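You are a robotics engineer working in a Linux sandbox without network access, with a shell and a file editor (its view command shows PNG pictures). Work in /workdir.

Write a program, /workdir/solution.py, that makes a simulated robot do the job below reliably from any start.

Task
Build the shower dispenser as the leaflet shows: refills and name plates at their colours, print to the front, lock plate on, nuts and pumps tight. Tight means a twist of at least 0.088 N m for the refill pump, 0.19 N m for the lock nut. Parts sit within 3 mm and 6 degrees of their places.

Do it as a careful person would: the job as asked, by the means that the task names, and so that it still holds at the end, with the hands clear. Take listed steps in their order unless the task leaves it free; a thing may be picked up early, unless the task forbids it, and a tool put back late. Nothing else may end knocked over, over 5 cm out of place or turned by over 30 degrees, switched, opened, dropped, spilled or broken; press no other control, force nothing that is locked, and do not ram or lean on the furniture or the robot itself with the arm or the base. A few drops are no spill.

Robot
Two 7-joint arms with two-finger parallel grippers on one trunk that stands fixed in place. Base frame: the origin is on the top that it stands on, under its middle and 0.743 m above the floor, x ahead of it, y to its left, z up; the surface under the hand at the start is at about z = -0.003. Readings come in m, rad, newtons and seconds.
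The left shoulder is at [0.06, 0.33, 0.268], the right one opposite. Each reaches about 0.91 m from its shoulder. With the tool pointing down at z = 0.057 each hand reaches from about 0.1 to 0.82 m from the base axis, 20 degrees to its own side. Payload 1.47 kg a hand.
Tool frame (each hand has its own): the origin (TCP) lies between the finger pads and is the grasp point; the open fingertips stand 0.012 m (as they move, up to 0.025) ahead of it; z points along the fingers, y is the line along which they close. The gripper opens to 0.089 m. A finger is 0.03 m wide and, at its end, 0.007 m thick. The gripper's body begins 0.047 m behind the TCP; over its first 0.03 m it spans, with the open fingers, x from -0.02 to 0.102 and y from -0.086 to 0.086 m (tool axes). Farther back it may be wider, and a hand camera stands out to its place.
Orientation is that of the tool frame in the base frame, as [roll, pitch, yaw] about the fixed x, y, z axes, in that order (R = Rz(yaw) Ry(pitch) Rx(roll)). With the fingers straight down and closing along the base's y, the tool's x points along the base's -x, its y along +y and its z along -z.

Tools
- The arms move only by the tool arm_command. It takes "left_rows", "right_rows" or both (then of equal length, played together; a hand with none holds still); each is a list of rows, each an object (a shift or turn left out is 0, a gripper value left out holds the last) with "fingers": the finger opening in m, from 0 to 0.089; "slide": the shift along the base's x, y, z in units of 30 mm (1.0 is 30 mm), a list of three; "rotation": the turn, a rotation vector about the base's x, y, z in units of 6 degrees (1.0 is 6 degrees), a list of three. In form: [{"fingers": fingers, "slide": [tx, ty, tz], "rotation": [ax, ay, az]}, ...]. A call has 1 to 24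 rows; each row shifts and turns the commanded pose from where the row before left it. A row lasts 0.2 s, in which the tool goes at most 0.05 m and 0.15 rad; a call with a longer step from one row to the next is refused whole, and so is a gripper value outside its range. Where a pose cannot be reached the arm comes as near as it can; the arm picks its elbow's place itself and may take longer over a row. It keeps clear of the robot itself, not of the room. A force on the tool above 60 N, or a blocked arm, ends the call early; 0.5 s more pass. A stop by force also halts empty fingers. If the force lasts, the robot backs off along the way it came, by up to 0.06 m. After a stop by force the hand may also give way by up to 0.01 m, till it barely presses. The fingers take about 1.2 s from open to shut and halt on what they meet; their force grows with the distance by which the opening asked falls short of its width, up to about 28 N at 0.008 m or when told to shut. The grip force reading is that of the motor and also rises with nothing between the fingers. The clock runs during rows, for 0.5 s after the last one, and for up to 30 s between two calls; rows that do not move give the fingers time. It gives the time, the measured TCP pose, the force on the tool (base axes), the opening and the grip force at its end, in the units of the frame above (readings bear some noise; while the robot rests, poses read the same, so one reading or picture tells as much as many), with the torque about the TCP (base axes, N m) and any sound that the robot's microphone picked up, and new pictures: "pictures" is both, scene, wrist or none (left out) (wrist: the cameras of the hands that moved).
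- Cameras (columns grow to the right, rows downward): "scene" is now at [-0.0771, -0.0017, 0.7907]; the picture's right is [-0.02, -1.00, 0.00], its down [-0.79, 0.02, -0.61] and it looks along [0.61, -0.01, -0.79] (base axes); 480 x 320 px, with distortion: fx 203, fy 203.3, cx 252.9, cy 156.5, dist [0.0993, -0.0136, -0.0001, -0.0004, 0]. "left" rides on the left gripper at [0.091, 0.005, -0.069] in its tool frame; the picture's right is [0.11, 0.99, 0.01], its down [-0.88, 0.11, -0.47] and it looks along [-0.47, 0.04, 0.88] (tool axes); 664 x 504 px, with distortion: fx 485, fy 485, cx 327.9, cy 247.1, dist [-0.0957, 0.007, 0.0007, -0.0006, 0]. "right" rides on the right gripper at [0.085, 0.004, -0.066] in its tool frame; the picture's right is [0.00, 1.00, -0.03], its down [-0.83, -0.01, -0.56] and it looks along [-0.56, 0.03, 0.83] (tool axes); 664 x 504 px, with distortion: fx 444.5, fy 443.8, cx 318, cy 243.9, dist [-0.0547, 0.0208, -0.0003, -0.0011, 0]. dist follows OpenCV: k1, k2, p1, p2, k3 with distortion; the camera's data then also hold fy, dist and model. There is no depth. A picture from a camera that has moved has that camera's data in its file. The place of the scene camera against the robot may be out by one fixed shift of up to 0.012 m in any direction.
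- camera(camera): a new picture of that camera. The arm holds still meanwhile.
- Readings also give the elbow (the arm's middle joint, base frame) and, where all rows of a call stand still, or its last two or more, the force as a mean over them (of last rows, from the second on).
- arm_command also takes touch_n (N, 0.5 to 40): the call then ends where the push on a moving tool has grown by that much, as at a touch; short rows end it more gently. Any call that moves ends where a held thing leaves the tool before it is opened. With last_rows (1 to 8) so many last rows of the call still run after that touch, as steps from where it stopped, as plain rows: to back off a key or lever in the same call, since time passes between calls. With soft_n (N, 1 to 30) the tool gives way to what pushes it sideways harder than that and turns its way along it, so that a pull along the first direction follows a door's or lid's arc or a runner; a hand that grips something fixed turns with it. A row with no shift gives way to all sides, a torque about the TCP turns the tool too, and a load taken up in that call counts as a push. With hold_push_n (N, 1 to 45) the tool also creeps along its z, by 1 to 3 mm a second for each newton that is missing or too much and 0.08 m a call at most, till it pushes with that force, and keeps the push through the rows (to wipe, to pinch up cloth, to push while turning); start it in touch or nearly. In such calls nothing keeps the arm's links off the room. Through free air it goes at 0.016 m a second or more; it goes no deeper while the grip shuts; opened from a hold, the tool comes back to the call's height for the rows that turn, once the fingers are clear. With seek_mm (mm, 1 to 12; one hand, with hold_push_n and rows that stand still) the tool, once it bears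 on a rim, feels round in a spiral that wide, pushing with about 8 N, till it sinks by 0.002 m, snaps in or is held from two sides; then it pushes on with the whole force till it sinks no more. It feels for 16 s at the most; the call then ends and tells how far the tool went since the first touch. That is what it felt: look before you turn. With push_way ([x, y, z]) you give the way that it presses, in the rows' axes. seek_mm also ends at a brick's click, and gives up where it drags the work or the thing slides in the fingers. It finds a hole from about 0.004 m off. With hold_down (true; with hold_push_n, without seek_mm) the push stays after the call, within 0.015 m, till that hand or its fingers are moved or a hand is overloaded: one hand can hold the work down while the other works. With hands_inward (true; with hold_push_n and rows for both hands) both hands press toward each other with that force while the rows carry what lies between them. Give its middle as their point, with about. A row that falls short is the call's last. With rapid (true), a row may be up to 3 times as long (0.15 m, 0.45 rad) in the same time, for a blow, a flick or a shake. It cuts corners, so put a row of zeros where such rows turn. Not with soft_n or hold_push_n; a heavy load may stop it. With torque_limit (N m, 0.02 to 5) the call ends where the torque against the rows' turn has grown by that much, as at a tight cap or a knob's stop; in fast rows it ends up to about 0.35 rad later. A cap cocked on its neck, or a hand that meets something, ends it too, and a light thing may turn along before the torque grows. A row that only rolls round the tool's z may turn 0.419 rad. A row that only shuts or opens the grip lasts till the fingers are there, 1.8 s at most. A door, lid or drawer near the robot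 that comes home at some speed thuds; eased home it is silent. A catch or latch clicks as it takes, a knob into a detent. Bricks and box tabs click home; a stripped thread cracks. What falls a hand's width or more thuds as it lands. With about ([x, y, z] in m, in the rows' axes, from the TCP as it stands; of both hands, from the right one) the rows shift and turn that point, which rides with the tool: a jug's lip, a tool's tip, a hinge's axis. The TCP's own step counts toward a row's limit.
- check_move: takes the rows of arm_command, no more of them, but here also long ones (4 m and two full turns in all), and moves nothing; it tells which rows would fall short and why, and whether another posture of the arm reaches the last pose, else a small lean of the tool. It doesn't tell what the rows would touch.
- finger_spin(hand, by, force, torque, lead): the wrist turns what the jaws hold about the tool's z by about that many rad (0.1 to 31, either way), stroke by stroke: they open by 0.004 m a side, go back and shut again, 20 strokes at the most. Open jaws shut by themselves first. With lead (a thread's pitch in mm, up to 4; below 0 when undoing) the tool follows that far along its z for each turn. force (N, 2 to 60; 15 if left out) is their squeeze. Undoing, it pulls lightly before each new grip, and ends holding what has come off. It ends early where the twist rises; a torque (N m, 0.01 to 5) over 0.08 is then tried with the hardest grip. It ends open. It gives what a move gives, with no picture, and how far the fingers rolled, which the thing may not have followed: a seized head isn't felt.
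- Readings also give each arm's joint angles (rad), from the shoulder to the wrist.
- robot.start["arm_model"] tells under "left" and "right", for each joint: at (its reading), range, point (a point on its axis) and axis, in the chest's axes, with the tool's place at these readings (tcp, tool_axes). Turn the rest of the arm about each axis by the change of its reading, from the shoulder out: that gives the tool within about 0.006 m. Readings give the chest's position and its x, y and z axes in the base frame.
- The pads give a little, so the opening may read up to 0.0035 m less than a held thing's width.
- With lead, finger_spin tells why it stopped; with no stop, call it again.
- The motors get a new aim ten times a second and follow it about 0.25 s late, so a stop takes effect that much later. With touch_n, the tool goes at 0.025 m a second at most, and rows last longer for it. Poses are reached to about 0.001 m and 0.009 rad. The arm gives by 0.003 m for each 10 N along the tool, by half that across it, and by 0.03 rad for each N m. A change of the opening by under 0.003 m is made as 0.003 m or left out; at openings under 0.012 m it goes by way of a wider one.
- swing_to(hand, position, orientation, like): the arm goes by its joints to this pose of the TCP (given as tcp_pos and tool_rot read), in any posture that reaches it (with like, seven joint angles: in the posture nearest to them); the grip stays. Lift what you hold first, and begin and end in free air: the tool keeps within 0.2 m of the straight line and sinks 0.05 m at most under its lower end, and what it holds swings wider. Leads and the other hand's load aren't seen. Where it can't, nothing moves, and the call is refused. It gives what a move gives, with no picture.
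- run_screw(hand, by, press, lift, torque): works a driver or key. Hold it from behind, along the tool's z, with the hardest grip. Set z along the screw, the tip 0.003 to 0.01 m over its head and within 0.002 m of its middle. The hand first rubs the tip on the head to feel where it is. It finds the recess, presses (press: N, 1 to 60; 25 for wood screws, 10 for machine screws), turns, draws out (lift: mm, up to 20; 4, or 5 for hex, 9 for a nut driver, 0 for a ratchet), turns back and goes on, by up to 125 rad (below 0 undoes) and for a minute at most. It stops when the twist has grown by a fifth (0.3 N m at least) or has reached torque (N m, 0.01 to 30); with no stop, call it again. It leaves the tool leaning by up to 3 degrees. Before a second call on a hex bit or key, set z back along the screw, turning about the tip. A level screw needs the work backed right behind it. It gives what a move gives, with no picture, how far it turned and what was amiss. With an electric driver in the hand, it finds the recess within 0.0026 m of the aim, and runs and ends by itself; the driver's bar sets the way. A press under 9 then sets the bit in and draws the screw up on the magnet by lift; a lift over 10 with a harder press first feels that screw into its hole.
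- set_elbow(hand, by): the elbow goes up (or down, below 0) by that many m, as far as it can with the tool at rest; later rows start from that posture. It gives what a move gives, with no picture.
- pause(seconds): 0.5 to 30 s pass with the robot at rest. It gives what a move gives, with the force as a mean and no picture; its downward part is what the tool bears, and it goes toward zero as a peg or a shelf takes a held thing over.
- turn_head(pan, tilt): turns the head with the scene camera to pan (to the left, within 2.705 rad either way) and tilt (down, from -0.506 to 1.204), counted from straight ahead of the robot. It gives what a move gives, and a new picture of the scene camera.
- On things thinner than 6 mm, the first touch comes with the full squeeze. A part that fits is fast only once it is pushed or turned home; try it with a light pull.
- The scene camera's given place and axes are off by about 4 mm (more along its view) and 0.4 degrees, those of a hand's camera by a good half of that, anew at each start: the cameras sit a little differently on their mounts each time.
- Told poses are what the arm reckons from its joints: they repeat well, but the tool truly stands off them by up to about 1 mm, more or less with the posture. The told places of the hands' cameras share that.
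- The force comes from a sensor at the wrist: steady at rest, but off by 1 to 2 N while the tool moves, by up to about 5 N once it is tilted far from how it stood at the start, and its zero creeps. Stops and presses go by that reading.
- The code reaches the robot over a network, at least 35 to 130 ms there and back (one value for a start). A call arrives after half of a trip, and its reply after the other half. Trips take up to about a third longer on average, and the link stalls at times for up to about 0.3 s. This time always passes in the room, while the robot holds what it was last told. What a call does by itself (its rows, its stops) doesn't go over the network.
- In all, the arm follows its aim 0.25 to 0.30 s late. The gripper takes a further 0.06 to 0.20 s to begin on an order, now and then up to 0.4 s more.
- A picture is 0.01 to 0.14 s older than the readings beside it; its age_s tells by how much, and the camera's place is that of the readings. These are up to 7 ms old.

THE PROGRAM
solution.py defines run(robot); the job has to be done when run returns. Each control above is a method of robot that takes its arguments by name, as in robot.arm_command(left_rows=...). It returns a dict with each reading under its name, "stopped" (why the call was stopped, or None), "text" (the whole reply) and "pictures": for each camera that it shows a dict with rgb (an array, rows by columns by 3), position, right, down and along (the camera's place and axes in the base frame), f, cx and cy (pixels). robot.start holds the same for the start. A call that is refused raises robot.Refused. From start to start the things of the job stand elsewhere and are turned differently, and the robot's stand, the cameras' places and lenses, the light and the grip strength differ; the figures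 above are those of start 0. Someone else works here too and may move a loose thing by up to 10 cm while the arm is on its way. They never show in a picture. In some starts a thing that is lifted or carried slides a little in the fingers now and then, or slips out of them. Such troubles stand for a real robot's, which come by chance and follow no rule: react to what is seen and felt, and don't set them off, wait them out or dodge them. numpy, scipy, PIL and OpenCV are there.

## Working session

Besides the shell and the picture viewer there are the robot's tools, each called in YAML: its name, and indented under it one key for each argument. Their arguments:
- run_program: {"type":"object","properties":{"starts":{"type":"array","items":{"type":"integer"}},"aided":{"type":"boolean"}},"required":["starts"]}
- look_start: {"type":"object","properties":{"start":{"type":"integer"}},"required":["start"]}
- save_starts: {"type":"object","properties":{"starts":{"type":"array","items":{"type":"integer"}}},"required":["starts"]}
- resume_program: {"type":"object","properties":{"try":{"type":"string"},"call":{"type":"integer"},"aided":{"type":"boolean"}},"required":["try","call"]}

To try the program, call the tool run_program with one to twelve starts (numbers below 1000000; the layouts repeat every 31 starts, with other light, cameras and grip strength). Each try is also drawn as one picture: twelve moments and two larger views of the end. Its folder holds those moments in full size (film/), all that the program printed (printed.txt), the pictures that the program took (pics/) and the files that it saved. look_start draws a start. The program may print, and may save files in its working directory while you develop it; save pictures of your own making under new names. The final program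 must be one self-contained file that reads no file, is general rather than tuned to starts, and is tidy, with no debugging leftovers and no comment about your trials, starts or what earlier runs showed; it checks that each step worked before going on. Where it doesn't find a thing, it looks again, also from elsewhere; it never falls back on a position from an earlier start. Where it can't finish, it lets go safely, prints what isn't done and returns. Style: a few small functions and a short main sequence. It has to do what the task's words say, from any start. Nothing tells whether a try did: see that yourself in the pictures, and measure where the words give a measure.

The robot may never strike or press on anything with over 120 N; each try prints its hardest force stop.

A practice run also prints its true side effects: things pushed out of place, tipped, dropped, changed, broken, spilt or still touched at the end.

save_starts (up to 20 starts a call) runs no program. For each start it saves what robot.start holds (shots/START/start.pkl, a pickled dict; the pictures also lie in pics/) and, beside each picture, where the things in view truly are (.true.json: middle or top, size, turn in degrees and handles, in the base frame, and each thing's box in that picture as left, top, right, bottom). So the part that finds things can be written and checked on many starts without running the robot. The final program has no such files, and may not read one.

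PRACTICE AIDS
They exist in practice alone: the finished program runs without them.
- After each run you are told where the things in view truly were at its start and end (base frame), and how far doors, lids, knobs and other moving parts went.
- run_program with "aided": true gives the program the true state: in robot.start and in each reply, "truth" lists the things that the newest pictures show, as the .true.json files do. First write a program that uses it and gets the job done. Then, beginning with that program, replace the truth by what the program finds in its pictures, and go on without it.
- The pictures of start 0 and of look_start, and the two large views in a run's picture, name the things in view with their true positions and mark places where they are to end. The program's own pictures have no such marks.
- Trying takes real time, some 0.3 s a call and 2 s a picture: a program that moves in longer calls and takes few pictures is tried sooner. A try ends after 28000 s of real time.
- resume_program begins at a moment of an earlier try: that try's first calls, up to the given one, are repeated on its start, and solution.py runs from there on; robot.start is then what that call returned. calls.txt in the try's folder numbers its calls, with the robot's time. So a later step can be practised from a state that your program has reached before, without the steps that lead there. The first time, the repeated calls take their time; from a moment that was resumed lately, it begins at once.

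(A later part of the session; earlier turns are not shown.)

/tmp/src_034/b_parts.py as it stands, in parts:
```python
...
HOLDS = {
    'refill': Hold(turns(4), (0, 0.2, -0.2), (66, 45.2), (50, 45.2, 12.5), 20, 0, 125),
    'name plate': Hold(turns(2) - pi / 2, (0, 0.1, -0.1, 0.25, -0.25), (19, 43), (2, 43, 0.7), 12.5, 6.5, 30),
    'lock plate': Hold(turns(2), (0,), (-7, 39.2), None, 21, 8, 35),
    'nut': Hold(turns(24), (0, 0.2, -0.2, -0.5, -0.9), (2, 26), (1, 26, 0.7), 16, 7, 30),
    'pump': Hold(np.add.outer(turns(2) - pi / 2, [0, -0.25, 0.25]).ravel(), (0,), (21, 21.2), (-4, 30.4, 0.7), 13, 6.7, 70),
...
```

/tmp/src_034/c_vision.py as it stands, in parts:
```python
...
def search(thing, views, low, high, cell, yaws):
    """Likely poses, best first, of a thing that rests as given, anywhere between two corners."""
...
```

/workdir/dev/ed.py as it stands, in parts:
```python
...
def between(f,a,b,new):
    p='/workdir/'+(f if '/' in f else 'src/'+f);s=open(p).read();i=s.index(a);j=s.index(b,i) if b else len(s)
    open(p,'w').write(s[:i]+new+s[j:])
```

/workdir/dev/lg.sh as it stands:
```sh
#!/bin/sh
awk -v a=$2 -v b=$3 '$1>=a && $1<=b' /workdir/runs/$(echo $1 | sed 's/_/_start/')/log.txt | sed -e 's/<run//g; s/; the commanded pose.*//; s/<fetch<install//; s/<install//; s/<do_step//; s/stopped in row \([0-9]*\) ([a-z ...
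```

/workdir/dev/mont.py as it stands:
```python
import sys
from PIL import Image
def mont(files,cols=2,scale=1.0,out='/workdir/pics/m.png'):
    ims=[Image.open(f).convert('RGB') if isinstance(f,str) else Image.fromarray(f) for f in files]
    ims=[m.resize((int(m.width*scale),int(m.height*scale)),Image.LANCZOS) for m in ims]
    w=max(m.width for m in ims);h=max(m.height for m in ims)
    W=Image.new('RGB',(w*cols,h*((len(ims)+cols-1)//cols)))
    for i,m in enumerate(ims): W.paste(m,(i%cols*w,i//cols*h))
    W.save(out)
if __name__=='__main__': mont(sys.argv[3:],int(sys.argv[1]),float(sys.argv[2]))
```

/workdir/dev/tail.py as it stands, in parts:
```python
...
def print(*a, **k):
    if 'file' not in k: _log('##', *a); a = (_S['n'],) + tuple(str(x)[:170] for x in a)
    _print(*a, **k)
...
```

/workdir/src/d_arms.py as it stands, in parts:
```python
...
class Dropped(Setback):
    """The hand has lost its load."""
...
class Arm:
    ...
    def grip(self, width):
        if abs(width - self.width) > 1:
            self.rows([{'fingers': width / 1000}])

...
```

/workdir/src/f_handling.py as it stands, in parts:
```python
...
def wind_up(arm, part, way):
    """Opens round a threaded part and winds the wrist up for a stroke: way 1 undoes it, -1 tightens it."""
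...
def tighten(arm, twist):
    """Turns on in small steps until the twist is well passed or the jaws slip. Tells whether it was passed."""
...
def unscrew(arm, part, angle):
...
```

```bash
cd /workdir && for s in 5 7; do grep -nE "catch_anew|FIT check_seat.* pump|insert.*" runs/040_start$s/log.txt | grep -vE "unscrew|travel|FIT (see|sight|take)|grip<" | tail -42 | sed -e 's/^[0-9]*://; s/stopped in row/STOP/; s/the force on the tool changed.*/touch/; s/  */ /g' | cut -c1-170; echo; done
```

```text
117 223 move<descend<insert r [ 481.8 -118.1 124.2] y69.6 F [0.1, -0.8, -1.8] T 0.0 w43.9 
120 229 insert<run<run r [ 481.4 -118.1 94.5] y69.7 F [0.3, -0.6, -1.4] T 0.0 w43.9 STOP 12 (right hand): touch
147 283 move<descend<insert r [499.2 -67.3 124.4] y-110.3 F [0.0, -0.6, -1.1] T -0.01 w43.7 
150 289 insert<run<run r [500.4 -67.2 94. ] y-110.2 F [-0.1, -0.3, 1.0] T 0.01 w43.7 STOP 16 (right hand): touch
176 343 move<descend<insert r [519. -16.8 126.2] y-110.2 F [0.0, -0.8, -0.9] T 0.0 w43.7 
179 349 insert<run<run r [519.2 -16.5 96.3] y-110.2 F [0.5, -0.4, 1.0] T 0.01 w43.7 STOP 15 (right hand): touch
206 405 move<descend<insert r [ 432.4 -100.1 74.3] y159.6 F [0.3, -0.6, 0.2] T 0.01 w41.6 
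209 412 insert<run<run r [ 432. -100.2 55. ] y159.6 F [0.2, -1.0, 0.0] T 0.01 w41.6 
235 465 move<descend<insert r [452.2 -49.6 72.8] y160.0 F [0.3, -0.8, 0.4] T 0.0 w41.6 
238 471 insert<run<run r [451.7 -49.2 53.3] y160.1 F [0.6, -0.7, 1.3] T 0.01 w41.6 
263 522 move<descend<insert r [471.1 -0. 73.5] y159.3 F [0.2, -1.0, -0.1] T 0.0 w41.6 
266 526 insert<run<run r [471.1 -0.1 61.4] y158.8 F [0.5, -0.8, 0.4] T 0.01 w41.6 STOP 6 (right hand): touch
267 527 insert<run<run r [471.6 0.3 61.4] y158.9 F [-0.2, -0.4, 3.1] T 0.0 w41.6 
268 540 insert<run<run r [469.7 1.8 53.3] y159.0 F [1.2, -1.6, 0.9] T 0.02 w41.6 STOP 2 (right hand): it sank and bears again, or is held from two sides; the commanded po
293 590 move<descend<insert l [501.1 -66. 154.5] y69.5 F [0.5, 0.5, -0.4] T 0.0 w37.5 
296 597 insert<run<run l [500.2 -66. 127.6] y69.5 F [0.3, 0.3, -0.5] T 0.01 w37.5 
421 878 move<descend<insert l [ 471.5 -143.7 162.4] y-109.6 F [0.5, 0.1, 0.1] T -0.07 w25.5 
424 885 insert<run<run l [ 471.6 -143.8 140.8] y-110.1 F [0.9, 0.5, -0.4] T -0.1 w25.5 
509 1073 move<descend<insert l [533.6 21.6 160.8] y69.3 F [0.3, 0.8, -0.1] T 0.0 w24.8 
512 1078 insert<run<run l [532.6 21.5 139.9] y69.8 F [-1.0, 0.6, -0.3] T 0.01 w24.8 STOP 13 (left hand): touch
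605 1268 move<descend<insert r [ 481.6 -116.5 178.2] y159.0 F [0.9, -1.3, 0.7] T -0.01 w20.5 
608 1273 insert<run<run r [ 481.5 -116.5 165.8] y158.5 F [1.2, -1.2, 1.2] T 0.0 w20.5 STOP 7 (right hand): touch
609 1275 insert<run<run r [ 481.7 -116.4 165.8] y158.5 F [-0.1, -2.0, 4.8] T 0.0 w20.5 
610 1286 insert<run<run r [ 480.2 -116.6 159. ] y157.4 F [2.3, -1.8, 1.4] T 0.0 w20.5 STOP 2 (right hand): it sank and bears again, or is held from two sides; the command
642 1345 FIT check_seat<fasten<run pump 0.76 [ 481. -117.6 109.2] [-2.7 0. ] d [ 0.1 -0.7 -0.2] [ 0. 0. -1.]
680 1418 FIT find_front<catch_anew<fasten pump 0.78 [ 481. -116.9 114. ] [118.9 0. ] d [ 0. 0.6 -0.6] [ 0. 0. -1.4]
685 1426 move<catch_anew<fasten r [ 481. -117.4 166.4] y37.1 F [0.9, -1.7, 0.5] T -0.01 w20.5 
686 1428 catch_anew<fasten<run r [ 480.9 -117.2 160. ] y37.1 F [1.4, -1.5, 0.3] T 0.01 w20.5 STOP 8 (right hand): touch
723 1492 FIT check_seat<fasten<run pump 0.83 [ 481. -117.5 109.1] [-116.9 0. ] d [-0. 0. -0.1] [0. 0. 2.9]
755 1554 FIT find_front<catch_anew<fasten pump 0.80 [ 481.1 -117. 114.2] [128.1 0. ] d [ 0.1 0.5 -0.4] [0. 0. 1.4]
760 1562 move<catch_anew<fasten r [ 480.8 -117. 166.1] y43.5 F [0.7, -1.3, 0.4] T -0.01 w20.5 
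761 1564 catch_anew<fasten<run r [ 481.2 -116.9 163.3] y43.5 F [1.0, -0.9, 1.1] T -0.01 w20.5 STOP 5 (right hand): touch
802 1632 FIT check_seat<fasten<run pump 0.85 [ 480.9 -117.6 109.1] [-105.3 0. ] d [-0.1 -0.1 -0.1] [ 0. 0. -1.7]
844 1713 FIT find_front<catch_anew<fasten pump 0.77 [ 480.6 -117.7 114.4] [118.5 0. ] d [-0.3 -0.1 -0.1] [ 0. 0. -3.3]
849 1721 move<catch_anew<fasten r [ 480.5 -117.9 166.1] y38.3 F [0.3, -1.1, 0.4] T 0.0 w20.5 
850 1723 catch_anew<fasten<run r [ 480.6 -117.9 160.6] y38.3 F [0.2, -1.5, 0.8] T 0.01 w20.5 STOP 5 (right hand): touch
891 1788 FIT check_seat<fasten<run pump 0.85 [ 480.4 -117.9 109.1] [-113. 0.] d [-0.4 -0.3 0.1] [0. 0. 3.2]
914 1837 move<descend<insert l [499.6 -66.4 178.6] y52.4 F [0.0, 0.0, 0.4] T 0.03 w20.5 
917 1842 insert<run<run l [499.8 -67.1 166.3] y51.9 F [0.5, 0.0, 1.2] T 0.03 w20.5 STOP 7 (left hand): touch
918 1844 insert<run<run l [499.9 -67.1 166.3] y51.9 F [-0.3, 0.9, 4.3] T 0.04 w20.5 
919 1847 insert<run<run l [500. -66.3 159.7] y51.9 F [0.1, -0.4, 1.0] T 0.03 w20.5 STOP 2 (left hand): it sank and bears again, or is held from two sides; the commanded p
949 1904 FIT check_seat<fasten<run pump 0.81 [499.9 -66.6 109.9] [-114.5 0. ] d [ 0.2 -0.2 0.4] [ 0. 0. -1.]

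243 456 insert<run<run r [540.9 19.5 71.1] y-86.4 F [-0.3, -0.3, 4.3] T -0.01 w45.3 
244 462 insert<run<run r [539.8 17. 59.6] y-87.0 F [0.1, 0.1, 0.0] T -0.01 w45.3 STOP 2 (right hand): it sank and bears again, or is held from two sides; the commanded po
272 516 move<descend<insert r [481.7 15.4 82.9] y-87.0 F [0.2, 0.3, -0.5] T 0.0 w45.3 
275 520 insert<run<run r [482.2 15.1 71.4] y-87.0 F [0.2, 0.2, 0.3] T -0.01 w45.3 STOP 6 (right hand): touch
276 521 insert<run<run r [482.3 15.3 64.2] y-87.0 F [0.3, -0.2, -0.6] T -0.01 w45.3 
303 571 move<descend<insert l [537.7 74.9 168.6] y-177.0 F [-0.8, 0.1, -1.2] T 0.0 w41.2 
306 578 insert<run<run l [537.9 74.1 141.2] y-177.0 F [-0.4, -0.2, 0.2] T 0.0 w41.2 
332 634 move<descend<insert l [638.9 80.4 179. ] y-161.6 F [-0.6, -0.1, -0.6] T 0.01 w27.6 
335 640 insert<run<run l [638.6 80.5 157.2] y-161.7 F [-1.1, -0.3, -1.2] T -0.01 w27.6 STOP 12 (left hand): touch
493 955 move<descend<insert r [432.9 69.1 181.3] y-161.9 F [0.4, 0.8, -1.4] T -0.03 w27.6 
496 959 insert<run<run r [433.1 67.8 168.9] y-161.9 F [0.2, 0.4, -1.3] T -0.02 w27.6 STOP 6 (right hand): touch
497 960 insert<run<run r [432.8 67.8 161.4] y-161.9 F [0.7, 0.2, -1.2] T -0.03 w27.6 
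600 1156 move<descend<insert l [595.4 77.4 198.7] y-87.7 F [-1.1, 0.2, 0.9] T -0.01 w22.3 
603 1163 insert<run<run l [594.6 76.3 178.3] y-87.7 F [-1.1, 0.5, 1.1] T -0.01 w22.3 STOP 17 (left hand): touch
641 1234 FIT check_seat<fasten<run pump 0.72 [595.1 76.1 126.4] [18.3 0. ] d [ 0.5 -0.1 -0.3] [0. 0. 1.3]
673 1296 FIT find_front<catch_anew<fasten pump 0.73 [595.3 76.9 132.2] [-50.4 0. ] d [ 0.2 0.8 -0.2] [ 0. 0. -7.8]
678 1307 move<catch_anew<fasten l [595.5 77.2 185.8] y-116.7 F [-1.6, -0.1, 0.6] T -0.01 w22.0 
679 1309 catch_anew<fasten<run l [595.1 76.8 180. ] y-116.7 F [-1.8, 0.2, 0.8] T -0.03 w22.0 STOP 10 (left hand): touch
719 1377 FIT check_seat<fasten<run pump 0.72 [594.9 75.6 126.3] [-17.4 0. ] d [-0.2 -0.4 -0.1] [ 0. 0. -3.8]
751 1439 FIT find_front<catch_anew<fasten pump 0.74 [594.9 76.1 132.2] [-1.9 0. ] d [-0. 0.4 -0.1] [0. 0. 0.6]
756 1448 move<catch_anew<fasten l [594.8 75.8 185.2] y-96.6 F [-1.5, 0.4, 0.1] T -0.03 w22.3 
757 1450 catch_anew<fasten<run l [594.7 75.9 179.5] y-96.6 F [-1.7, 0.2, 0.7] T -0.01 w22.3 STOP 7 (left hand): touch
801 1522 FIT check_seat<fasten<run pump 0.76 [595.2 75.8 126.3] [16.1 0. ] d [ 0.2 0.1 -0. ] [ 0. 0. -2.6]
833 1583 FIT find_front<catch_anew<fasten pump 0.74 [595.2 76.8 132.2] [-35.7 0. ] d [ 0. 1. -0.1] [ 0. 0. -0.1]
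838 1593 move<catch_anew<fasten l [595.1 75.9 185.3] y-109.4 F [-1.3, 0.3, 0.1] T -0.02 w22.3 
839 1595 catch_anew<fasten<run l [594.9 75.9 179.2] y-109.4 F [-2.4, 0.2, 0.1] T -0.01 w22.3 STOP 8 (left hand): touch
885 1669 FIT check_seat<fasten<run pump 0.67 [595.5 75.8 126.4] [20.8 0. ] d [0.4 0. 0.1] [0. 0. 1.4]
907 1713 move<descend<insert l [536.6 73.6 198.8] y-108.9 F [-1.3, 0.1, 0.3] T -0.02 w22.3 
910 1720 insert<run<run l [536.7 73.7 178.8] y-108.4 F [-2.2, 0.7, 2.6] T -0.01 w22.3 
953 1792 FIT check_seat<fasten<run pump 0.73 [537.2 73.5 126.5] [16.5 0. ] d [ 0.3 -0.3 -0.2] [0. 0. 1.6]
985 1853 FIT find_front<catch_anew<fasten pump 0.64 [537.5 74.2 132.3] [-52.7 0. ] d [ 0.4 0.8 -0.2] [ 0. 0. -2.1]
990 1863 move<catch_anew<fasten l [536.8 73.4 185.9] y-123.8 F [-1.6, 0.0, 0.2] T -0.02 w22.3 
991 1865 catch_anew<fasten<run l [537. 73.4 180. ] y-123.8 F [-1.7, 0.5, 0.4] T -0.01 w22.3 STOP 8 (left hand): touch
1029 1932 FIT check_seat<fasten<run pump 0.75 [537.3 73.2 126.5] [10.7 0. ] d [ 0.1 -0.3 0. ] [0. 0. 4.5]
1061 1993 FIT find_front<catch_anew<fasten pump 0.64 [537.5 73.7 132.3] [-87.4 0. ] d [ 0.2 0.5 -0.2] [0. 0. 0.5]
1066 2004 move<catch_anew<fasten l [536.7 73.7 185.9] y-102.6 F [-1.9, 0.1, 0.1] T -0.02 w22.3 
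1067 2006 catch_anew<fasten<run l [537. 73.4 179.9] y-102.6 F [-1.9, 0.2, 0.5] T -0.02 w22.3 STOP 8 (left hand): touch
1111 2086 FIT check_seat<fasten<run pump 0.65 [537.2 73. 126.3] [-9.8 0. ] d [-0.1 -0.2 -0.2] [ 0. 0. -2.5]
1143 2148 FIT find_front<catch_anew<fasten pump 0.72 [537.7 74. 132.2] [-24.6 0. ] d [ 0.5 1. -0.1] [0. 0. 1.]
1148 2158 move<catch_anew<fasten l [536.7 73.2 184.8] y-118.5 F [-2.5, 0.5, -0.2] T -0.03 w22.3 
1149 2161 catch_anew<fasten<run l [537.1 73. 178.8] y-118.5 F [-2.2, 0.7, 0.6] T -0.02 w22.3 STOP 13 (left hand): touch
1186 2228 FIT check_seat<fasten<run pump 0.73 [537.4 73. 126.5] [6.3 0. ] d [ 0.2 -0. 0.1] [0. 0. 1.4]
```

```bash
cd /workdir && sh dev/lg.sh 040_7 603 720 120 | grep -vE "grip<wind_up|move<wind_up" | awk '{$2="";print}' | sed 's/<screw//; s/<fasten//; s/<catch_anew//; s/F \[.*\] T/T/'
```

```text
603  insert l [594.6 76.3 178.3] y-87.7 T -0.01 w22.3 STOP17 touch
604  grip<let_go<insert l [594.6 76.3 178.2] y-87.7 T -0.01 w46.5
605  move<fly<travel l [594.4 76.9 220.7] y-87.7 T -0.02 w46.5
606  swing<fly<travel l [594.6 76.4 219.3] y-72.9 T -0.02 w46.5 [0.4 0.4 0. 1.5 -0. 1.2 -0.8]
607  grip l [594.5 76.4 220.3] y-72.9 T -0.02 w57.7
608  move<descend l [594.5 76.5 179.7] y-72.9 T -0.02 w57.7
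611  roll<wind_up l [594.2 76.5 179.4] y107.4 T -0.02 w51.5
612  grip l [594.4 76.6 179.3] y107.2 T -0.02 w22.3
613  roll l [594.5 76.3 177.4] y-163.1 T -0.02 w22.3
614  roll l [594.3 76.7 177.3] y-174.0 T -0.01 w22.3
617  roll<wind_up l [594.2 76.3 180.3] y6.0 T -0.01 w50.8
618  grip l [594.2 76.6 180.3] y5.9 T -0.01 w22.3
619  roll l [594.7 76.3 178.8] y-174.2 T -0.01 w22.3
622  roll<wind_up l [594.5 76. 179.2] y6.1 T -0.01 w50.8
623  grip l [594.6 76.5 180.2] y5.5 T -0.03 w22.3
624  roll l [594.4 76.3 178.7] y-174.3 T -0.03 w22.3
627  roll<wind_up l [594.8 76.2 180.4] y5.6 T -0.01 w51.2
628  grip l [594.5 76.6 179.8] y5.4 T 0.0 w22.3
629  roll l [594.3 76.7 178.9] y-54.7 T -0.07 w22.3 STOP7 torque
630  grip<tighten l [594.3 76.7 178.9] y-54.7 T -0.01 w22.3
631  roll<tighten l [594.3 76.7 178.9] y-55.6 T 0.06 w22.3
632  roll<tighten l [594.3 76.7 178.9] y-57.0 T 0.07 w22.3
633  roll<tighten l [594.3 76.7 178.9] y-58.5 T 0.06 w22.3
634  roll<tighten l [594.4 76.8 178.9] y-59.9 T 0.05 w22.3
635  roll<tighten l [594.4 76.8 178.9] y-61.5 T 0.06 w22.3
636  roll<tighten l [594.4 76.8 178.8] y-62.8 T 0.07 w22.3
637  roll<tighten l [594.4 76.8 178.8] y-64.0 T 0.23 w22.3
639  grip l [594.4 76.8 178.7] y-64.5 T -0.01 w50.8
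641  FIT check_seat pump 0.72 [595.1 76.1 126.4] [18.3 0. ] d [0.5 -0.1 -0.3] [0. 0. 1.3]
643  roll<wind_up<unscrew l [595.4 75.9 179.7] y-85.9 T -0.02 w50.8
644  grip<unscrew l [594.8 75.8 180.2] y-85.9 T -0.03 w22.3
645  roll<unscrew l [594.9 76.9 181.2] y124.2 T 0.0 w22.3
648  roll<wind_up<unscrew l [595.7 76.3 179.8] y-55.7 T -0.02 w50.8
649  grip<unscrew l [595.2 76.1 179.9] y-55.7 T -0.01 w22.3
650  roll<unscrew l [595. 76.5 181.5] y124.2 T -0.03 w22.3
653  roll<wind_up<unscrew l [595.7 75.9 180.6] y-56.0 T -0.01 w50.8
654  grip<unscrew l [595.4 75.9 180.2] y-56.0 T -0.02 w22.3
655  roll<unscrew l [595. 76.5 181.8] y124.1 T -0.03 w22.3
658  roll<wind_up<unscrew l [595.2 75.7 180. ] y-56.2 T -0.02 w50.8
659  grip<unscrew l [595.2 76.2 180.1] y-55.7 T -0.04 w22.3
660  roll<unscrew l [595.3 76.5 181. ] y124.1 T -0.03 w22.3
663  roll<wind_up<unscrew l [594.9 75.6 180. ] y-55.6 T 0.0 w50.5
664  grip<unscrew l [595.4 75.8 180.1] y-55.5 T -0.01 w22.3
665  roll<unscrew l [595.4 76.5 180.2] y124.0 T -0.02 w22.3
668  roll<wind_up<unscrew l [595.2 76.1 179.5] y-55.9 T -0.02 w51.5
669  grip<unscrew l [595.5 76. 179.7] y-56.0 T -0.01 w22.3
670  roll<unscrew l [595.2 76.2 179.5] y43.2 T -0.02 w22.3
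671  grip l [595.2 76.1 179.5] y43.3 T -0.02 w50.8
673  FIT find_front pump 0.73 [595.3 76.9 132.2] [-50.4 0. ] d [0.2 0.8 -0.2] [0. 0. -7.8]
675  roll<wind_up<unscrew l [595.5 76.1 179.9] y-154.6 T -0.02 w50.8
676  grip<unscrew l [595.1 76.1 180. ] y-154.6 T -0.02 w22.0
677  roll<unscrew l [595.4 76.6 179.9] y-116.8 T -0.19 w22.0
678  move l [595.5 77.2 185.8] y-116.7 T -0.01 w22.0
679  catch_anew l [595.1 76.8 180. ] y-116.7 T -0.03 w22.0 STOP10 touch
680  grip l [595.2 75.7 179.8] y-116.7 T -0.02 w50.8
681  move<fly<travel l [595.2 75.3 219.6] y-116.7 T -0.02 w50.8
682  swing<fly<travel l [595.1 76.5 220.2] y-88.2 T -0.02 w50.8 [0.4 0.4 0. 1.5 -0. 1.2 -1.1]
683  grip l [595.1 76.5 220.2] y-88.2 T -0.02 w56.7
684  move<descend l [594.9 76.3 179.5] y-88.2 T -0.01 w56.7
687  roll<wind_up l [595.2 76.7 180.1] y92.1 T -0.01 w50.8
688  grip l [594.5 77.4 179. ] y90.9 T -0.39 w25.1
689  roll l [594.3 77.2 177.2] y-174.4 T -0.01 w22.3
692  roll<wind_up l [594.7 76.3 180.1] y5.5 T -0.03 w50.8
693  grip l [595.2 76.7 179.9] y5.1 T -0.02 w22.3
694  roll l [595.9 75.8 178.6] y-174.3 T 0.0 w22.3
697  roll<wind_up l [595.5 76.1 179.9] y5.7 T -0.04 w51.2
698  grip l [595.3 76. 179.8] y5.5 T -0.02 w22.3
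699  roll l [593.9 75.8 178.1] y-174.6 T -0.03 w22.3
702  roll<wind_up l [595.2 76.3 179.4] y5.4 T -0.03 w51.2
703  grip l [595.4 75.9 179.4] y5.3 T -0.03 w22.3
704  roll l [594.6 75.2 178.9] y-74.0 T -0.1 w22.3 STOP8 torque
705  grip<tighten l [594.6 75.2 178.9] y-74.0 T -0.05 w22.3
706  roll<tighten l [594.6 75.2 178.9] y-75.2 T 0.06 w22.3
708  roll<tighten l [594.5 75.2 178.9] y-76.7 T 0.05 w22.3
709  roll<tighten l [594.5 75.2 178.9] y-78.2 T 0.04 w22.3
710  roll<tighten l [594.5 75.2 178.9] y-79.2 T 0.05 w22.3
711  roll<tighten l [594.5 75.2 178.8] y-80.9 T 0.06 w22.3
713  roll<tighten l [594.5 75.2 178.8] y-82.1 T 0.14 w22.3
715  roll<tighten l [594.5 75.1 178.8] y-83.2 T 0.22 w22.3
717  grip l [594.5 75.1 178.8] y-83.8 T -0.02 w50.8
719  FIT check_seat pump 0.72 [594.9 75.6 126.3] [-17.4 0. ] d [-0.2 -0.4 -0.1] [0. 0. -3.8]
```

```bash
cd /workdir && cat runs/034_*/log.txt runs/040_*/log.txt | grep TEXT | sed 's/^[0-9 ]*//; s/[-0-9.]\+/N/g' | cut -c1-150 | sort | uniq -c | sort -rn | head; python3 - <<'E'
import re,glob,collections
import numpy as np
D=collections.defaultdict(list)
for f in sorted(glob.glob('runs/034_*/log.txt')+glob.glob('runs/028_*/log.txt')):
    s=None
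    for l in open(f):
        if ' CAL ' in l: s=float(re.search(r'\] (\d\.\d{4}) ',l)[1])
        m=re.search(r'(grip<(screw|tighten|unscrew)|roll<(screw|unscrew|tighten)).* T (\S+) w(\S+)',l)
        if m and float(m[5])<29.5:
            w=float(m[5]);k='pump' if abs(w-21.2*s)<abs(w-26*s) else 'nut'
            D[m[1],k].append((w-(21.2 if k=='pump' else 26)*s,float(m[4])))
for k,v in D.items(): v=np.array(v);print(k,len(v),np.percentile(v[:,0],[0,1,50,99,100]).round(1),np.percentile(v[:,1],[0,1,50,99,100]).round(2))
E
```

```text
    525 TEXT ['hardest press of base, trunk or arm so far: N N', 'stops so far: N']
     32 TEXT ['the right tool went since the first touch: [N, N, N]']
     15 TEXT ['the left tool went since the first touch: [N, N, N]']
     10 TEXT ['heard: thud']
      3 TEXT ['the right upper arm leant on something, up to N N', 'hardest press of base, trunk or arm so far: N N', 'stops so far: N']
      2 TEXT ['the right upper arm leant on something, up to N N']
      1 TEXT ['the left tool went since the first touch: [N, N, N]', 'hardest press of base, trunk or arm so far: N N', 'stops so far: N']
('grip<screw', 'nut') 298 [-0.8 -0.6  0.1  0.7  0.7] [-0.08 -0.05  0.    0.03  0.03]
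('roll<screw', 'nut') 544 [-0.8 -0.7  0.1  0.7  0.7] [-0.3  -0.15  0.    0.05  0.07]
('grip<tighten', 'nut') 54 [-0.6 -0.6  0.1  0.7  0.7] [-0.26 -0.18 -0.01  0.06  0.07]
('roll<tighten', 'nut') 550 [-0.6 -0.5 -0.   0.7  0.7] [-0.03 -0.01  0.17  0.42  0.46]
('grip<screw', 'pump') 250 [-0.1 -0.1  0.3  0.5  0.5] [-0.06 -0.05  0.    0.04  0.04]
('roll<screw', 'pump') 266 [-0.6 -0.1  0.3  0.5  0.5] [-0.12 -0.1  -0.02  0.04  0.06]
('grip<tighten', 'pump') 62 [-0.6 -0.3  0.3  0.5  0.5] [-0.11 -0.1  -0.02  0.05  0.06]
('roll<tighten', 'pump') 479 [-0.6 -0.1  0.3  0.5  0.5] [0.01 0.01 0.09 0.44 0.6 ]
('grip<unscrew', 'pump') 144 [-0.1 -0.1  0.2  0.5  0.5] [-0.07 -0.04 -0.01  0.04  0.04]
('roll<unscrew', 'pump') 132 [-11.9  -0.1   0.2   0.5   0.5] [-0.32 -0.09 -0.01  0.03  0.04]
```

```bash
cd /workdir && grep -E "left the tool" runs/0[123]*/log.txt runs/040*/log.txt | sed 's/runs.//; s/.log.txt//; s/stopped in row/STOP/; s/  */ /g; s/F \[.*\] T/T/' | cut -c1-150 | tail -50
```

```text
024_start42:249 449 swing<fly<travel r [489.9 -82.7 237. ] y82.5 T 0.01 w8.5 [ 0.4 0.1 0.1 1.9 -0. 1.1 -0.9] stopped (right hand): the held thing left
024_start42:249 449 SETBACK swing<fly<travel stopped (right hand): the held thing left the tool; the commanded pose is now the measured one
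024_start42:274 479 ## Once more, as stopped (right hand): the held thing left the tool; the commanded pose is now the measured one.
024_start49:309 575 move<fly<travel l [518.8 263.9 120.5] y-155.2 T 0.01 w0.0 STOP 4 (left hand): the held thing left the tool; the commanded pose is 
024_start49:309 575 SETBACK move<fly<travel STOP 4 (left hand): the held thing left the tool; the commanded pose is now the measured one
024_start49:309 575 ## Once more, as STOP 4 (left hand): the held thing left the tool; the commanded pose is now the measured one.
024_start49:355 659 swing<fly<travel l [580.9 134.1 238.9] y8.7 T 0.03 w5.2 [0.3 0.3 0. 1.6 0. 1.2 0.5] stopped (left hand): the held thing left the t
024_start49:355 659 SETBACK swing<fly<travel stopped (left hand): the held thing left the tool; the commanded pose is now the measured one
024_start49:355 659 ## Once more, as stopped (left hand): the held thing left the tool; the commanded pose is now the measured one.
024_start49:712 1134 move<fly<travel r [ 673. -125.6 218.6] y-148.3 T 0.01 w0.0 STOP 3 (right hand): the held thing left the tool; the commanded pose 
024_start49:712 1134 SETBACK move<fly<travel STOP 3 (right hand): the held thing left the tool; the commanded pose is now the measured one
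024_start49:712 1134 ## Once more, as STOP 3 (right hand): the held thing left the tool; the commanded pose is now the measured one.
024_start58:264 510 move<fly<travel l [529.4 361.9 161. ] y-4.6 T -0.01 w29.1 STOP 5 (left hand): the held thing left the tool; the commanded pose is 
024_start58:264 510 SETBACK move<fly<travel STOP 5 (left hand): the held thing left the tool; the commanded pose is now the measured one
024_start58:264 510 ## Once more, as STOP 5 (left hand): the held thing left the tool; the commanded pose is now the measured one.
027_start1:258 548 move<fly<travel r [ 465.4 -317.6 230.1] y16.8 T 0.04 w22.8 STOP 6 (right hand): the held thing left the tool; the commanded pose is
027_start3:380 773 swing<fly<travel r [487. -95.2 230. ] y101.1 T -0.02 w7.6 [-0.4 0.2 0.8 1.9 0.2 1.2 -1.4] stopped (right hand): the held thing left
028_start46:165 307 move<fly<travel r [ 656. -263.3 227. ] y109.6 T 0.02 w23.4 STOP 5 (right hand): the held thing left the tool; the commanded pose i
028_start48:100 188 move<fly<travel r [ 531.5 -300.4 204.4] y152.2 T 0.01 w15.2 STOP 5 (right hand): the held thing left the tool; the commanded pose 
028_start48:233 435 move<descend<insert l [550.2 -55.1 202.5] y-93.0 T -0.01 w28.1 STOP 2 (left hand): the held thing left the tool; the commanded pos
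028_start48:284 541 move<descend<insert r [549.7 -57.8 154.5] y-92.9 T 0.01 w28.1 STOP 4 (right hand): the held thing left the tool; the commanded pos
028_start51:132 250 move<fly<travel r [ 361.7 -239.8 214.2] y-23.8 T -0.01 w11.0 STOP 5 (right hand): the held thing left the tool; the commanded pose
028_start53:193 356 swing<fly<travel l [ 528. -118.3 238.8] y-101.0 T 0.0 w6.5 [ 0.8 0.7 -0.1 0.9 -0. 1.5 -1. ] stopped (left hand): the held thing le
028_start59:293 574 move<fly<travel l [518.8 240.6 150.7] y-8.0 T 0.0 w0.0 STOP 5 (left hand): the held thing left the tool; the commanded pose is now
028_start59:340 694 move<fly<travel l [518.5 241.5 136.6] y-8.4 T 0.0 w0.0 STOP 5 (left hand): the held thing left the tool; the commanded pose is now
034_start62:237 463 move<descend<insert r [458.3 30.8 131.3] y168.2 T 0.0 w21.5 STOP 5 (right hand): the held thing left the tool; the commanded pose 
034_start62:314 626 move<fly<travel l [532.4 329.8 151.6] y-12.6 T 0.01 w7.8 STOP 5 (left hand): the held thing left the tool; the commanded pose is n
039_start65:513 1038 insert<experiment<_run l [467.9 -49.4 148.3] y-42.5 T 0.14 w0.0 STOP 2 (left hand): the held thing left the tool; the commanded p
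040_start14:121 238 move<fly<travel r [ 550.1 -273.7 210.4] y78.2 T 0.01 w21.1 STOP 5 (right hand): the held thing left the tool; the commanded pose i
040_start8:718 1407 roll<unscrew<catch_anew l [605.2 -9.6 168.4] y-7.8 T -0.01 w0.0 STOP 15 (left hand): the held thing left the tool; the commanded p
```

```bash
cd /workdir && grep -E "roll<unscrew.* w[0-9]\.|roll<unscrew.* w1[0-8]" runs/028*/log.txt runs/034*/log.txt | cut -c1-200; sh dev/lg.sh 039_65 500 516 150; ls runs/040_start8/film runs/040_start8 | head -40
```

```text
runs/028_start56/log.txt:666 1280   roll<unscrew<fasten l [480.4  12.2 171.4] y110.9 F [-7.6, 7.3, 6.9] T -0.32 w9.5  
501 1011 FIT see_load<take_aim<insert brass nut 0.14 [542.6 -8.5 200.1] [48.1 0.2] d [0.1 0. 2. ] [-0. -0. 0.]
501 1011 FIT see_load<take_aim<insert brass nut 0.71 [544.1 -10. 196.3] [48.1 0.9] d [1.6 -1.5 1.2] [0.7 0.7 -0. ]
501 1011 FIT sight_stand<take_aim<insert stand 0.69 [579.7 -87.1 -1.7] [168.1 0. ] d [0.2 -0.3 0. ] [0. 0. -0.1]
502 1011 REFUSED swing_to {'hand': 'left', 'position': [(0.47308878930348), (-0.053318252111445676), (0.22317855928412572)], 'orientation': [(3.141592
502 1011 SETBACK call<swing<fly it found no way there; nothing moved
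503 1014 move<fly<travel l [528.5 5. 239.8] y-41.6 F [-0.9, -1.2, -1.3] T -0.01 w22.0 
504 1017 swing<fly<travel l [285.6 369.7 560.1] y45.8 F [-0.6, -1.2, -1.2] T -0.02 w22.0 [-0.2 -0.5 -0. 1.5 0. 2.2 0.6] 
505 1020 swing<fly<travel l [473.8 -52.3 239.1] y-41.7 F [-0.6, -1.2, -1.6] T -0.02 w22.0 [0.7 0.3 0. 1.6 -0. 1.2 0. ] 
506 1024 move<fly<travel l [473.2 -53.7 223.8] y-42.0 F [-0.5, -1.0, 0.2] T 0.13 w22.0 
507 1025 move<fly<travel l [473.1 -53.8 223.8] y-42.0 F [-0.4, -0.9, 0.2] T 0.12 w22.0 
508 1028 move<descend<insert l [472.8 -53.6 164.4] y-42.0 F [-0.5, -0.9, 0.0] T 0.13 w22.0 
510 1029 FIT see_load<take_aim<insert brass nut 0.78 [489.3 -68.4 136.8] [48.2 0.2] d [-0. -0. 0.1] [0. 0. -0.]
510 1029 FIT see_load<take_aim<insert brass nut 0.75 [489.7 -68.8 134.5] [48.2 0.2] d [0.3 -0.4 7.8] [-0. -0.1 -0. ]
510 1029 FIT sight_stand<take_aim<insert stand 0.68 [579.6 -87.1 -1.7] [167.9 0. ] d [-0.1 -0. 0. ] [0. 0. -0.3]
511 1032 insert<experiment<_run l [472.7 -53. 147. ] y-42.4 F [-1.2, -0.1, 1.6] T 0.15 w21.6 STOP7 touch
512 1034 insert<experiment<_run l [472.7 -53. 147. ] y-42.4 F [-3.5, 1.1, 4.8] T 0.15 w21.6 
513 1038 insert<experiment<_run l [467.9 -49.4 148.3] y-42.5 F [-1.6, -0.2, 0.7] T 0.14 w0.0 STOP2 the held thing left the tool
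513 1038 TEXT ['the left tool went since the first touch: [-0.0049, 0.0034, 0.0013]']
513 1038 SETBACK call<insert<experiment the brass nut slipped out of the fingers
513 1038 ## clock 1038.1 cpu 3
runs/040_start8:
calls.txt
film
film.png
fits.pkl
log.txt
pics
printed.txt
solution.py
states.pkl
views.pkl

runs/040_start8/film:
00_0s.png
01_57s.png
02_121s.png
03_280s.png
04_443s.png
05_682s.png
06_943s.png
07_1174s.png
08_1446s.png
09_1992s.png
10_2452s.png
11_2985s.png
```

```bash
cd /workdir && sh dev/lg.sh 028_56 640 680 150; python3 dev/rv.py 040_8 v714 2>&1 | tail -2; ls runs/040_start8/pics | sed -n '1,3p'
```

```text
640 1224 move<wind_up<unscrew l [479.7 14.2 169.8] y-76.3 F [0.6, 0.3, 0.5] T 0.0 w49.3 
641 1225 roll<wind_up<unscrew l [480.2 14.7 169.8] y-105.3 F [0.5, 0.2, 0.6] T 0.0 w49.3 
642 1227 grip<unscrew<fasten l [479.9 14.7 170. ] y-105.2 F [-0.5, 0.7, 0.8] T 0.0 w21.6 
643 1231 roll<unscrew<fasten l [479.9 15.2 171.6] y112.4 F [-1.5, 3.8, 4.9] T -0.01 w21.6 
644 1233 grip<wind_up<unscrew l [479.9 15.3 171.6] y112.6 F [0.5, 0.1, 0.4] T 0.0 w49.3 
645 1234 move<wind_up<unscrew l [480.6 12.9 168.7] y111.8 F [0.6, 0.3, 0.6] T 0.0 w49.3 
646 1236 roll<wind_up<unscrew l [480.5 13.8 168.2] y-68.2 F [0.6, 0.6, 0.6] T -0.01 w49.3 
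647 1237 grip<unscrew<fasten l [480.5 14.1 168.1] y-68.2 F [0.0, 0.2, 0.8] T 0.0 w21.6 
648 1241 roll<unscrew<fasten l [479.9 15.7 169.2] y112.0 F [-2.7, 6.2, 4.1] T 0.0 w21.6 
649 1243 grip<wind_up<unscrew l [479.8 15.8 169.1] y112.2 F [0.5, 0.3, 0.6] T 0.0 w50.1 
650 1245 roll<wind_up<unscrew l [480.7 13.4 168.2] y-67.9 F [0.5, 0.1, 0.7] T 0.0 w50.1 
651 1247 grip<unscrew<fasten l [480.8 13.3 168. ] y-68.0 F [0.4, 0.2, 0.8] T 0.0 w21.6 
652 1251 roll<unscrew<fasten l [479.6 16.1 169.4] y112.0 F [-2.4, 6.9, 4.2] T 0.0 w21.6 
653 1252 grip<wind_up<unscrew l [479.4 16.4 169.4] y112.2 F [0.5, 0.2, 0.5] T 0.0 w50.1 
654 1253 move<wind_up<unscrew l [481.3 11.5 168.7] y111.7 F [0.7, 0.2, 0.9] T 0.0 w50.1 
655 1255 roll<wind_up<unscrew l [481.5 12. 168.4] y-68.1 F [0.5, 0.2, 0.7] T -0.01 w50.1 
656 1257 grip<unscrew<fasten l [481.7 11.7 168.6] y-68.0 F [1.2, 0.1, 0.9] T -0.02 w21.6 
657 1261 roll<unscrew<fasten l [480.9 14.8 169.9] y112.0 F [-2.2, 6.6, 4.9] T -0.02 w21.6 
658 1262 grip<wind_up<unscrew l [480.8 15. 169.9] y112.2 F [0.8, 0.3, 0.7] T -0.01 w50.1 
659 1265 roll<wind_up<unscrew l [482. 11.4 169.3] y-68.1 F [0.6, 0.1, 0.9] T 0.0 w50.1 
660 1266 grip<unscrew<fasten l [481.4 11.6 168.9] y-68.0 F [0.5, 0.2, 0.7] T -0.01 w21.6 
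661 1270 roll<unscrew<fasten l [480.2 15.6 169.2] y111.9 F [-4.2, 8.9, 4.7] T -0.01 w21.6 
662 1272 grip<wind_up<unscrew l [479.9 16. 169.2] y112.1 F [0.5, 0.1, 0.6] T -0.01 w48.7 
663 1273 move<wind_up<unscrew l [481.9 10.3 169.3] y111.6 F [0.5, 0.1, 0.7] T -0.01 w48.7 
664 1275 roll<wind_up<unscrew l [481.7 9.9 168.9] y-68.1 F [0.7, 0.1, 0.8] T -0.01 w48.7 
665 1276 grip<unscrew<fasten l [486. 12.7 169.6] y-67.5 F [8.2, 1.9, 0.7] T -0.11 w31.9 
666 1280 roll<unscrew<fasten l [480.4 12.2 171.4] y110.9 F [-7.6, 7.3, 6.9] T -0.32 w9.5 
667 1283 grip<wind_up<unscrew l [479.1 14.9 170.9] y110.7 F [0.5, 0.1, 0.8] T -0.01 w49.6 
668 1284 move<wind_up<unscrew l [482.8 9.7 168.2] y113.0 F [0.3, 0.3, 0.8] T -0.01 w49.6 
668 1284 SETBACK move<wind_up<unscrew the left arm fell short
668 1284 FREED
669 1285 move<fly<park l [482.8 10.1 235.2] y112.9 F [0.6, 0.1, 0.6] T -0.01 w49.6 
670 1288 swing<fly<park l [281.2 372.4 560.1] y46.0 F [0.4, 0.0, 0.8] T -0.01 w49.6 [-0.2 -0.5 -0. 1.5 0. 2.2 0.6] 
671 1290 swing<fly<travel r [479.8 -109.5 340.1] y90.1 F [0.1, 0.3, -0.3] T -0.02 w53.5 [0.3 -0. 0.2 1.7 0. 1.4 -1.1] 
672 1292 grip<look<look_over r [479.8 -109.6 340.1] y90.1 F [0.2, 0.3, -0.1] T -0.02 w88.8 
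675 1295 swing<fly<travel r [610.2 -240.6 340.3] y-0.1 F [0.4, 0.7, -0.2] T -0.02 w88.8 [0.2 0.3 -0. 1.3 0. 1.5 0.2] 
678 1298 swing<fly<travel r [479.8 -369.9 339.8] y-89.9 F [0.4, 0.2, 0.1] T -0.02 w88.8 [-0.1 -0.2 0. 1.9 0. 1.4 1.5] 
000_left.json
000_left.png
000_right.json
```

View /workdir/runs/040_start8/film/08_1446s.png

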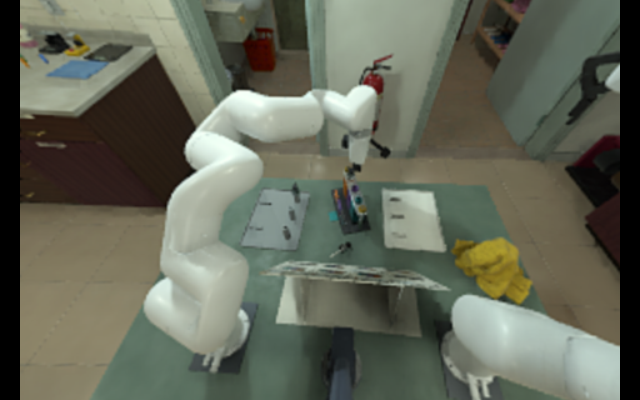

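```bash
cd /workdir && python3 - <<'E'
import re,glob
for f in sorted(glob.glob('runs/034_*/log.txt')+glob.glob('runs/040_*/log.txt')):
    row=[];last=None
    for l in open(f):
        m=re.search(r'(grip|roll)<unscrew.* y(\S+) F \[(.*)\] T (\S+) w(\S+)',l)
        if m and m[1]=='grip': last=float(m[2])
        elif m: row.append('%d/%s/%.0f'%((float(m[2])-last)%360,m[4],float(m[3].split(',')[2])))
        elif 'find_front<catch' in l: row.append('|')
        elif row and 'screw<fasten' in l and 'unscrew' not in l: print(f[5:16],' '.join(row));row=[]
E
```

```text
034_start62 167/0.02/1 180/0.01/4 179/0.0/4 180/0.0/5 179/0.02/0 180/0.01/-0
034_start63 230/-0.02/4 180/-0.02/4 180/-0.02/2 179/-0.01/2 179/-0.01/0 180/0.0/0
034_start65 264/-0.04/4 180/-0.04/4 180/-0.03/2 179/-0.02/-0 179/-0.04/-0 179/-0.02/0
034_start66 224/-0.03/6 179/-0.03/4 179/-0.02/5 180/-0.03/5 179/-0.02/1 179/-0.01/1
034_start66 181/-0.02/5 180/-0.02/4 180/-0.03/4 179/-0.01/4 179/-0.01/2 180/-0.02/1
034_start66 170/-0.01/4 180/-0.03/4 179/-0.04/4 179/-0.03/4 179/-0.01/1 179/-0.03/1
034_start66 267/0.0/5 289/0.0/5 194/0.0/3 179/0.0/3 180/0.01/4 179/0.02/1 180/0.01/2
034_start67 266/0.0/6 288/-0.01/6 179/-0.02/4 179/0.0/4 179/0.01/1 180/0.0/1 180/0.01/1
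034_start67 266/0.02/4 288/0.02/4 208/0.02/3 179/0.03/3 179/0.03/0 179/0.03/1 180/0.04/0
034_start68 268/-0.03/5 280/-0.03/5 179/-0.03/2 179/-0.03/3 179/-0.02/4 180/-0.01/0 179/-0.01/0
034_start69 203/-0.02/4 180/-0.02/3 179/-0.03/4 179/-0.01/2 179/-0.01/-0 179/-0.02/-1
034_start69 224/-0.04/1 180/-0.03/3 179/-0.03/1 179/-0.03/1 179/-0.03/-1 180/-0.03/-1
034_start70 200/-0.03/5 179/-0.03/3 179/-0.02/3 179/-0.01/3 180/-0.01/1 180/-0.01/1
034_start80 217/0.0/5 180/0.0/2 180/0.01/3 180/0.01/3 179/0.02/0 180/0.03/-0
034_start88 187/-0.05/4 179/-0.03/3 179/-0.04/3 180/-0.04/3 179/-0.04/1 179/-0.05/1
040_start12 250/-0.01/4 179/-0.01/3 180/0.01/3 179/0.01/0 179/0.0/1 179/0.0/0 150/0.01/0 | 22/0.01/0
040_start14 178/-0.02/3 179/-0.03/4 179/-0.04/4 179/-0.01/3 180/-0.02/0 179/-0.02/0 179/-0.02/0 30/-0.02/1 | 267/-0.02/1 289/-0.03/1 65/-0.02/0
040_start14 267/-0.05/6 179/-0.04/4 180/-0.05/4 179/-0.04/2 179/-0.03/0 54/-0.04/2 | 23/-0.03/1
040_start14 218/-0.03/4 180/-0.03/4 179/-0.03/3 179/-0.02/0 179/-0.03/1 29/-0.03/0 | 51/-0.03/0
040_start5/ 271/-0.01/5 283/-0.02/5 180/-0.02/3 179/-0.01/4 179/-0.02/0 179/0.01/1 179/0.0/1 20/0.0/1 | 22/0.0/1
040_start5/ 217/-0.02/5 179/-0.02/4 179/-0.02/3 179/0.0/4 179/-0.01/1 26/-0.01/0 | 19/0.0/1
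040_start5/ 205/-0.02/5 179/-0.02/4 180/-0.03/3 179/0.0/1 179/0.0/1 179/-0.02/1 180/-0.02/1 21/-0.01/1 | 24/-0.01/1
040_start7/ 210/0.0/4 179/-0.03/4 180/-0.03/5 179/-0.03/4 179/-0.02/1 99/-0.02/1 | 37/-0.19/1
040_start7/ 245/-0.04/5 179/-0.04/5 179/-0.03/3 179/-0.02/1 180/-0.02/0 119/-0.01/0 | 9/-0.02/1
040_start7/ 212/-0.03/5 179/-0.03/3 179/-0.03/4 179/-0.02/3 179/-0.01/1 106/-0.01/1 | 30/-0.02/0
040_start7/ 208/-0.02/3 180/-0.02/3 179/-0.03/3 180/-0.03/2 179/-0.02/0 94/-0.02/1 | 33/-0.02/1
040_start7/ 214/-0.04/4 179/-0.04/5 180/-0.03/3 179/-0.04/3 179/-0.02/1 86/-0.02/0 | 60/-0.02/0
040_start7/ 234/-0.02/2 180/-0.03/3 180/-0.05/5 180/-0.02/3 179/-0.02/0 98/-0.02/0 | 10/0.0/0
040_start8/ 197/-0.03/4 179/-0.02/4 180/-0.03/3 179/-0.01/2 179/0.0/-0 112/0.0/0 | 160/-0.01/-0
040_start8/ 262/-0.01/5 179/-0.01/2 180/-0.02/4 179/-0.01/3 179/0.0/-0 1/0.01/0 | 270/0.0/0 281/0.02/-0 22/0.01/-0
040_start8/ 188/-0.01/2 180/-0.01/3 179/-0.02/4 179/0.0/3 179/0.0/-1 179/0.01/-0 174/-0.01/-0 | 21/0.01/-0
040_start8/ 157/-0.01/3 180/-0.01/2 179/-0.01/3 179/-0.01/2 179/0.01/-0 135/0.01/-0 | 24/0.0/-0
040_start8/ 188/-0.04/5 179/-0.03/4 179/-0.02/5 180/-0.01/2 179/-0.01/-1 137/0.0/-1 | 21/0.01/-1
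```

```bash
cd /workdir && python3 - <<'E'
import re,glob
for f in sorted(glob.glob('runs/02[78]_*/log.txt')+glob.glob('runs/034_*/log.txt')+glob.glob('runs/040_*/log.txt')):
    out=[];last=None;tot=0;un=0;lastF=0;first0=None
    for l in open(f):
        m=re.search(r'(\S+) [lr] \[.* y(\S+) F \[(.*)\] T (\S+) w(\S+)',l)
        if m:
            y=float(m[2])
            if m[1].startswith(('roll<screw','roll<tighten')): tot+=(last-y+5)%360-5
            if m[1].startswith('roll<unscrew'):
                un+=(y-last+5)%360-5
                if float(m[3].split(',')[2])-F0>1.5: lastF=un
            if m[1].startswith('grip<unscrew'): F0=float(m[3].split(',')[2])
            if un and 'unscrew' not in m[1]: out.append('(%d)'%lastF);un=0
            last=y
        if 'FIT check_seat' in l:
            if 'pump' in l and tot: out.append('%d'%tot)
            tot=0
    print(f[5:16],' '.join(out))
E
```

```text
027_start1/ 
027_start2/ 
027_start3/ 
027_start4/ 
028_start44 595 (691) 594 596 595
028_start46 
028_start47 746 (661) 747 745 745
028_start48 
028_start50 
028_start51 
028_start53 
028_start56 605 (635) 606 (1116)
028_start59 
028_start60 815 (757) 812 821 (970)
028_start61 
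028_start73 730 (961)
034_start10 721 721 723
034_start62 753 (707) 754 752 752
034_start63 649 (770) 650 649 651
034_start64 
034_start65 696 (624) 701 697 697
034_start66 776 (764) 770 (721) 770 (710) 767 767 772 (843) 771
034_start67 616 (647) 617 616 (677) 618 616
034_start68 811 (819) 812 813 810
034_start69 699 (743) 700 699 698 (764) 700
034_start70 712 (740) 712 712 712
034_start80 829 (757) 830 831 828
034_start88 669 (727) 662 667 677
040_start10 
040_start12 660 (610) (610) 660 661
040_start14 652 (717) (717) 668 (807) (807) 653 (579) (579) 652 655
040_start5/ 616 (642) (642) 626 (756) (756) 616 (565) (565) 618 616
040_start7/ 710 (749) (749) 713 (605) (605) 702 (751) (751) 701 704 (568) (568) 699 (754) (754) 699 (775) (775) 701
040_start8/ 712 (736) (736) 7405 (802) (802) 741 (728) (728) 711 (696) (696) 721 713 (727) (727) 711
```

```bash
cd /workdir && PYTHONPATH=dev python3 -B - <<'E'
from ed import *
f='src/f_handling.py'
between(f,'UNDONE = 5.3','def turning_poses','')
between(f,'def tighten(arm, twist):',None,'''def stroke(arm, part, way, most=2 * pi, squeeze=8, **options):
    """Takes a new grip and turns the part, as far as the wrist goes at most. Tells what stopped it, if anything did."""
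    wind_up(arm, part, way)
    held, width = inv(arm.pose) @ part.pose, HOLDS[part.kind].standing[1] * part.size
    arm.grip(width - squeeze)
    if abs(arm.width - width) > 1.5:
        raise Dropped(f'the jaws did not close on the {part}')
XXX
''') if 0 else None
E
cat dev/ed.py; sed -n '/- threads/,$p' src/f_handling.py | head -12
```

```text
def sub(f,*pairs):
    p='/workdir/'+(f if '/' in f else 'src/'+f);s=open(p).read()
    for a,b in zip(pairs[::2],pairs[1::2]):
        assert s.count(a)==1,(s.count(a),a)
        s=s.replace(a,b)
    open(p,'w').write(s)
def between(f,a,b,new):
    p='/workdir/'+(f if '/' in f else 'src/'+f);s=open(p).read();i=s.index(a);j=s.index(b,i) if b else len(s)
    open(p,'w').write(s[:i]+new+s[j:])
# ---------------------------------------------------------------- threads

def turning_poses(part):
    tips, width = THREADS[part.kind].tips * part.size, HOLDS[part.kind].standing[1] * part.size
    return [part.pose @ grasp_at(tips, width, yaw) for yaw in HOLDS[part.kind].yaws]


def wind_up(arm, part, way):
    """Opens round a threaded part and winds the wrist up for a stroke: way 1 undoes it, -1 tightens it."""
    start = max(turning_poses(part), key=lambda tool: (-way * arm.wrist(tool) - WRIST_RANGE) % (2 * pi))
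    turn = arm.wrist(start) - arm.wrist(arm.aim)
    arm.grip(THREADS[part.kind].opening * part.size)
```

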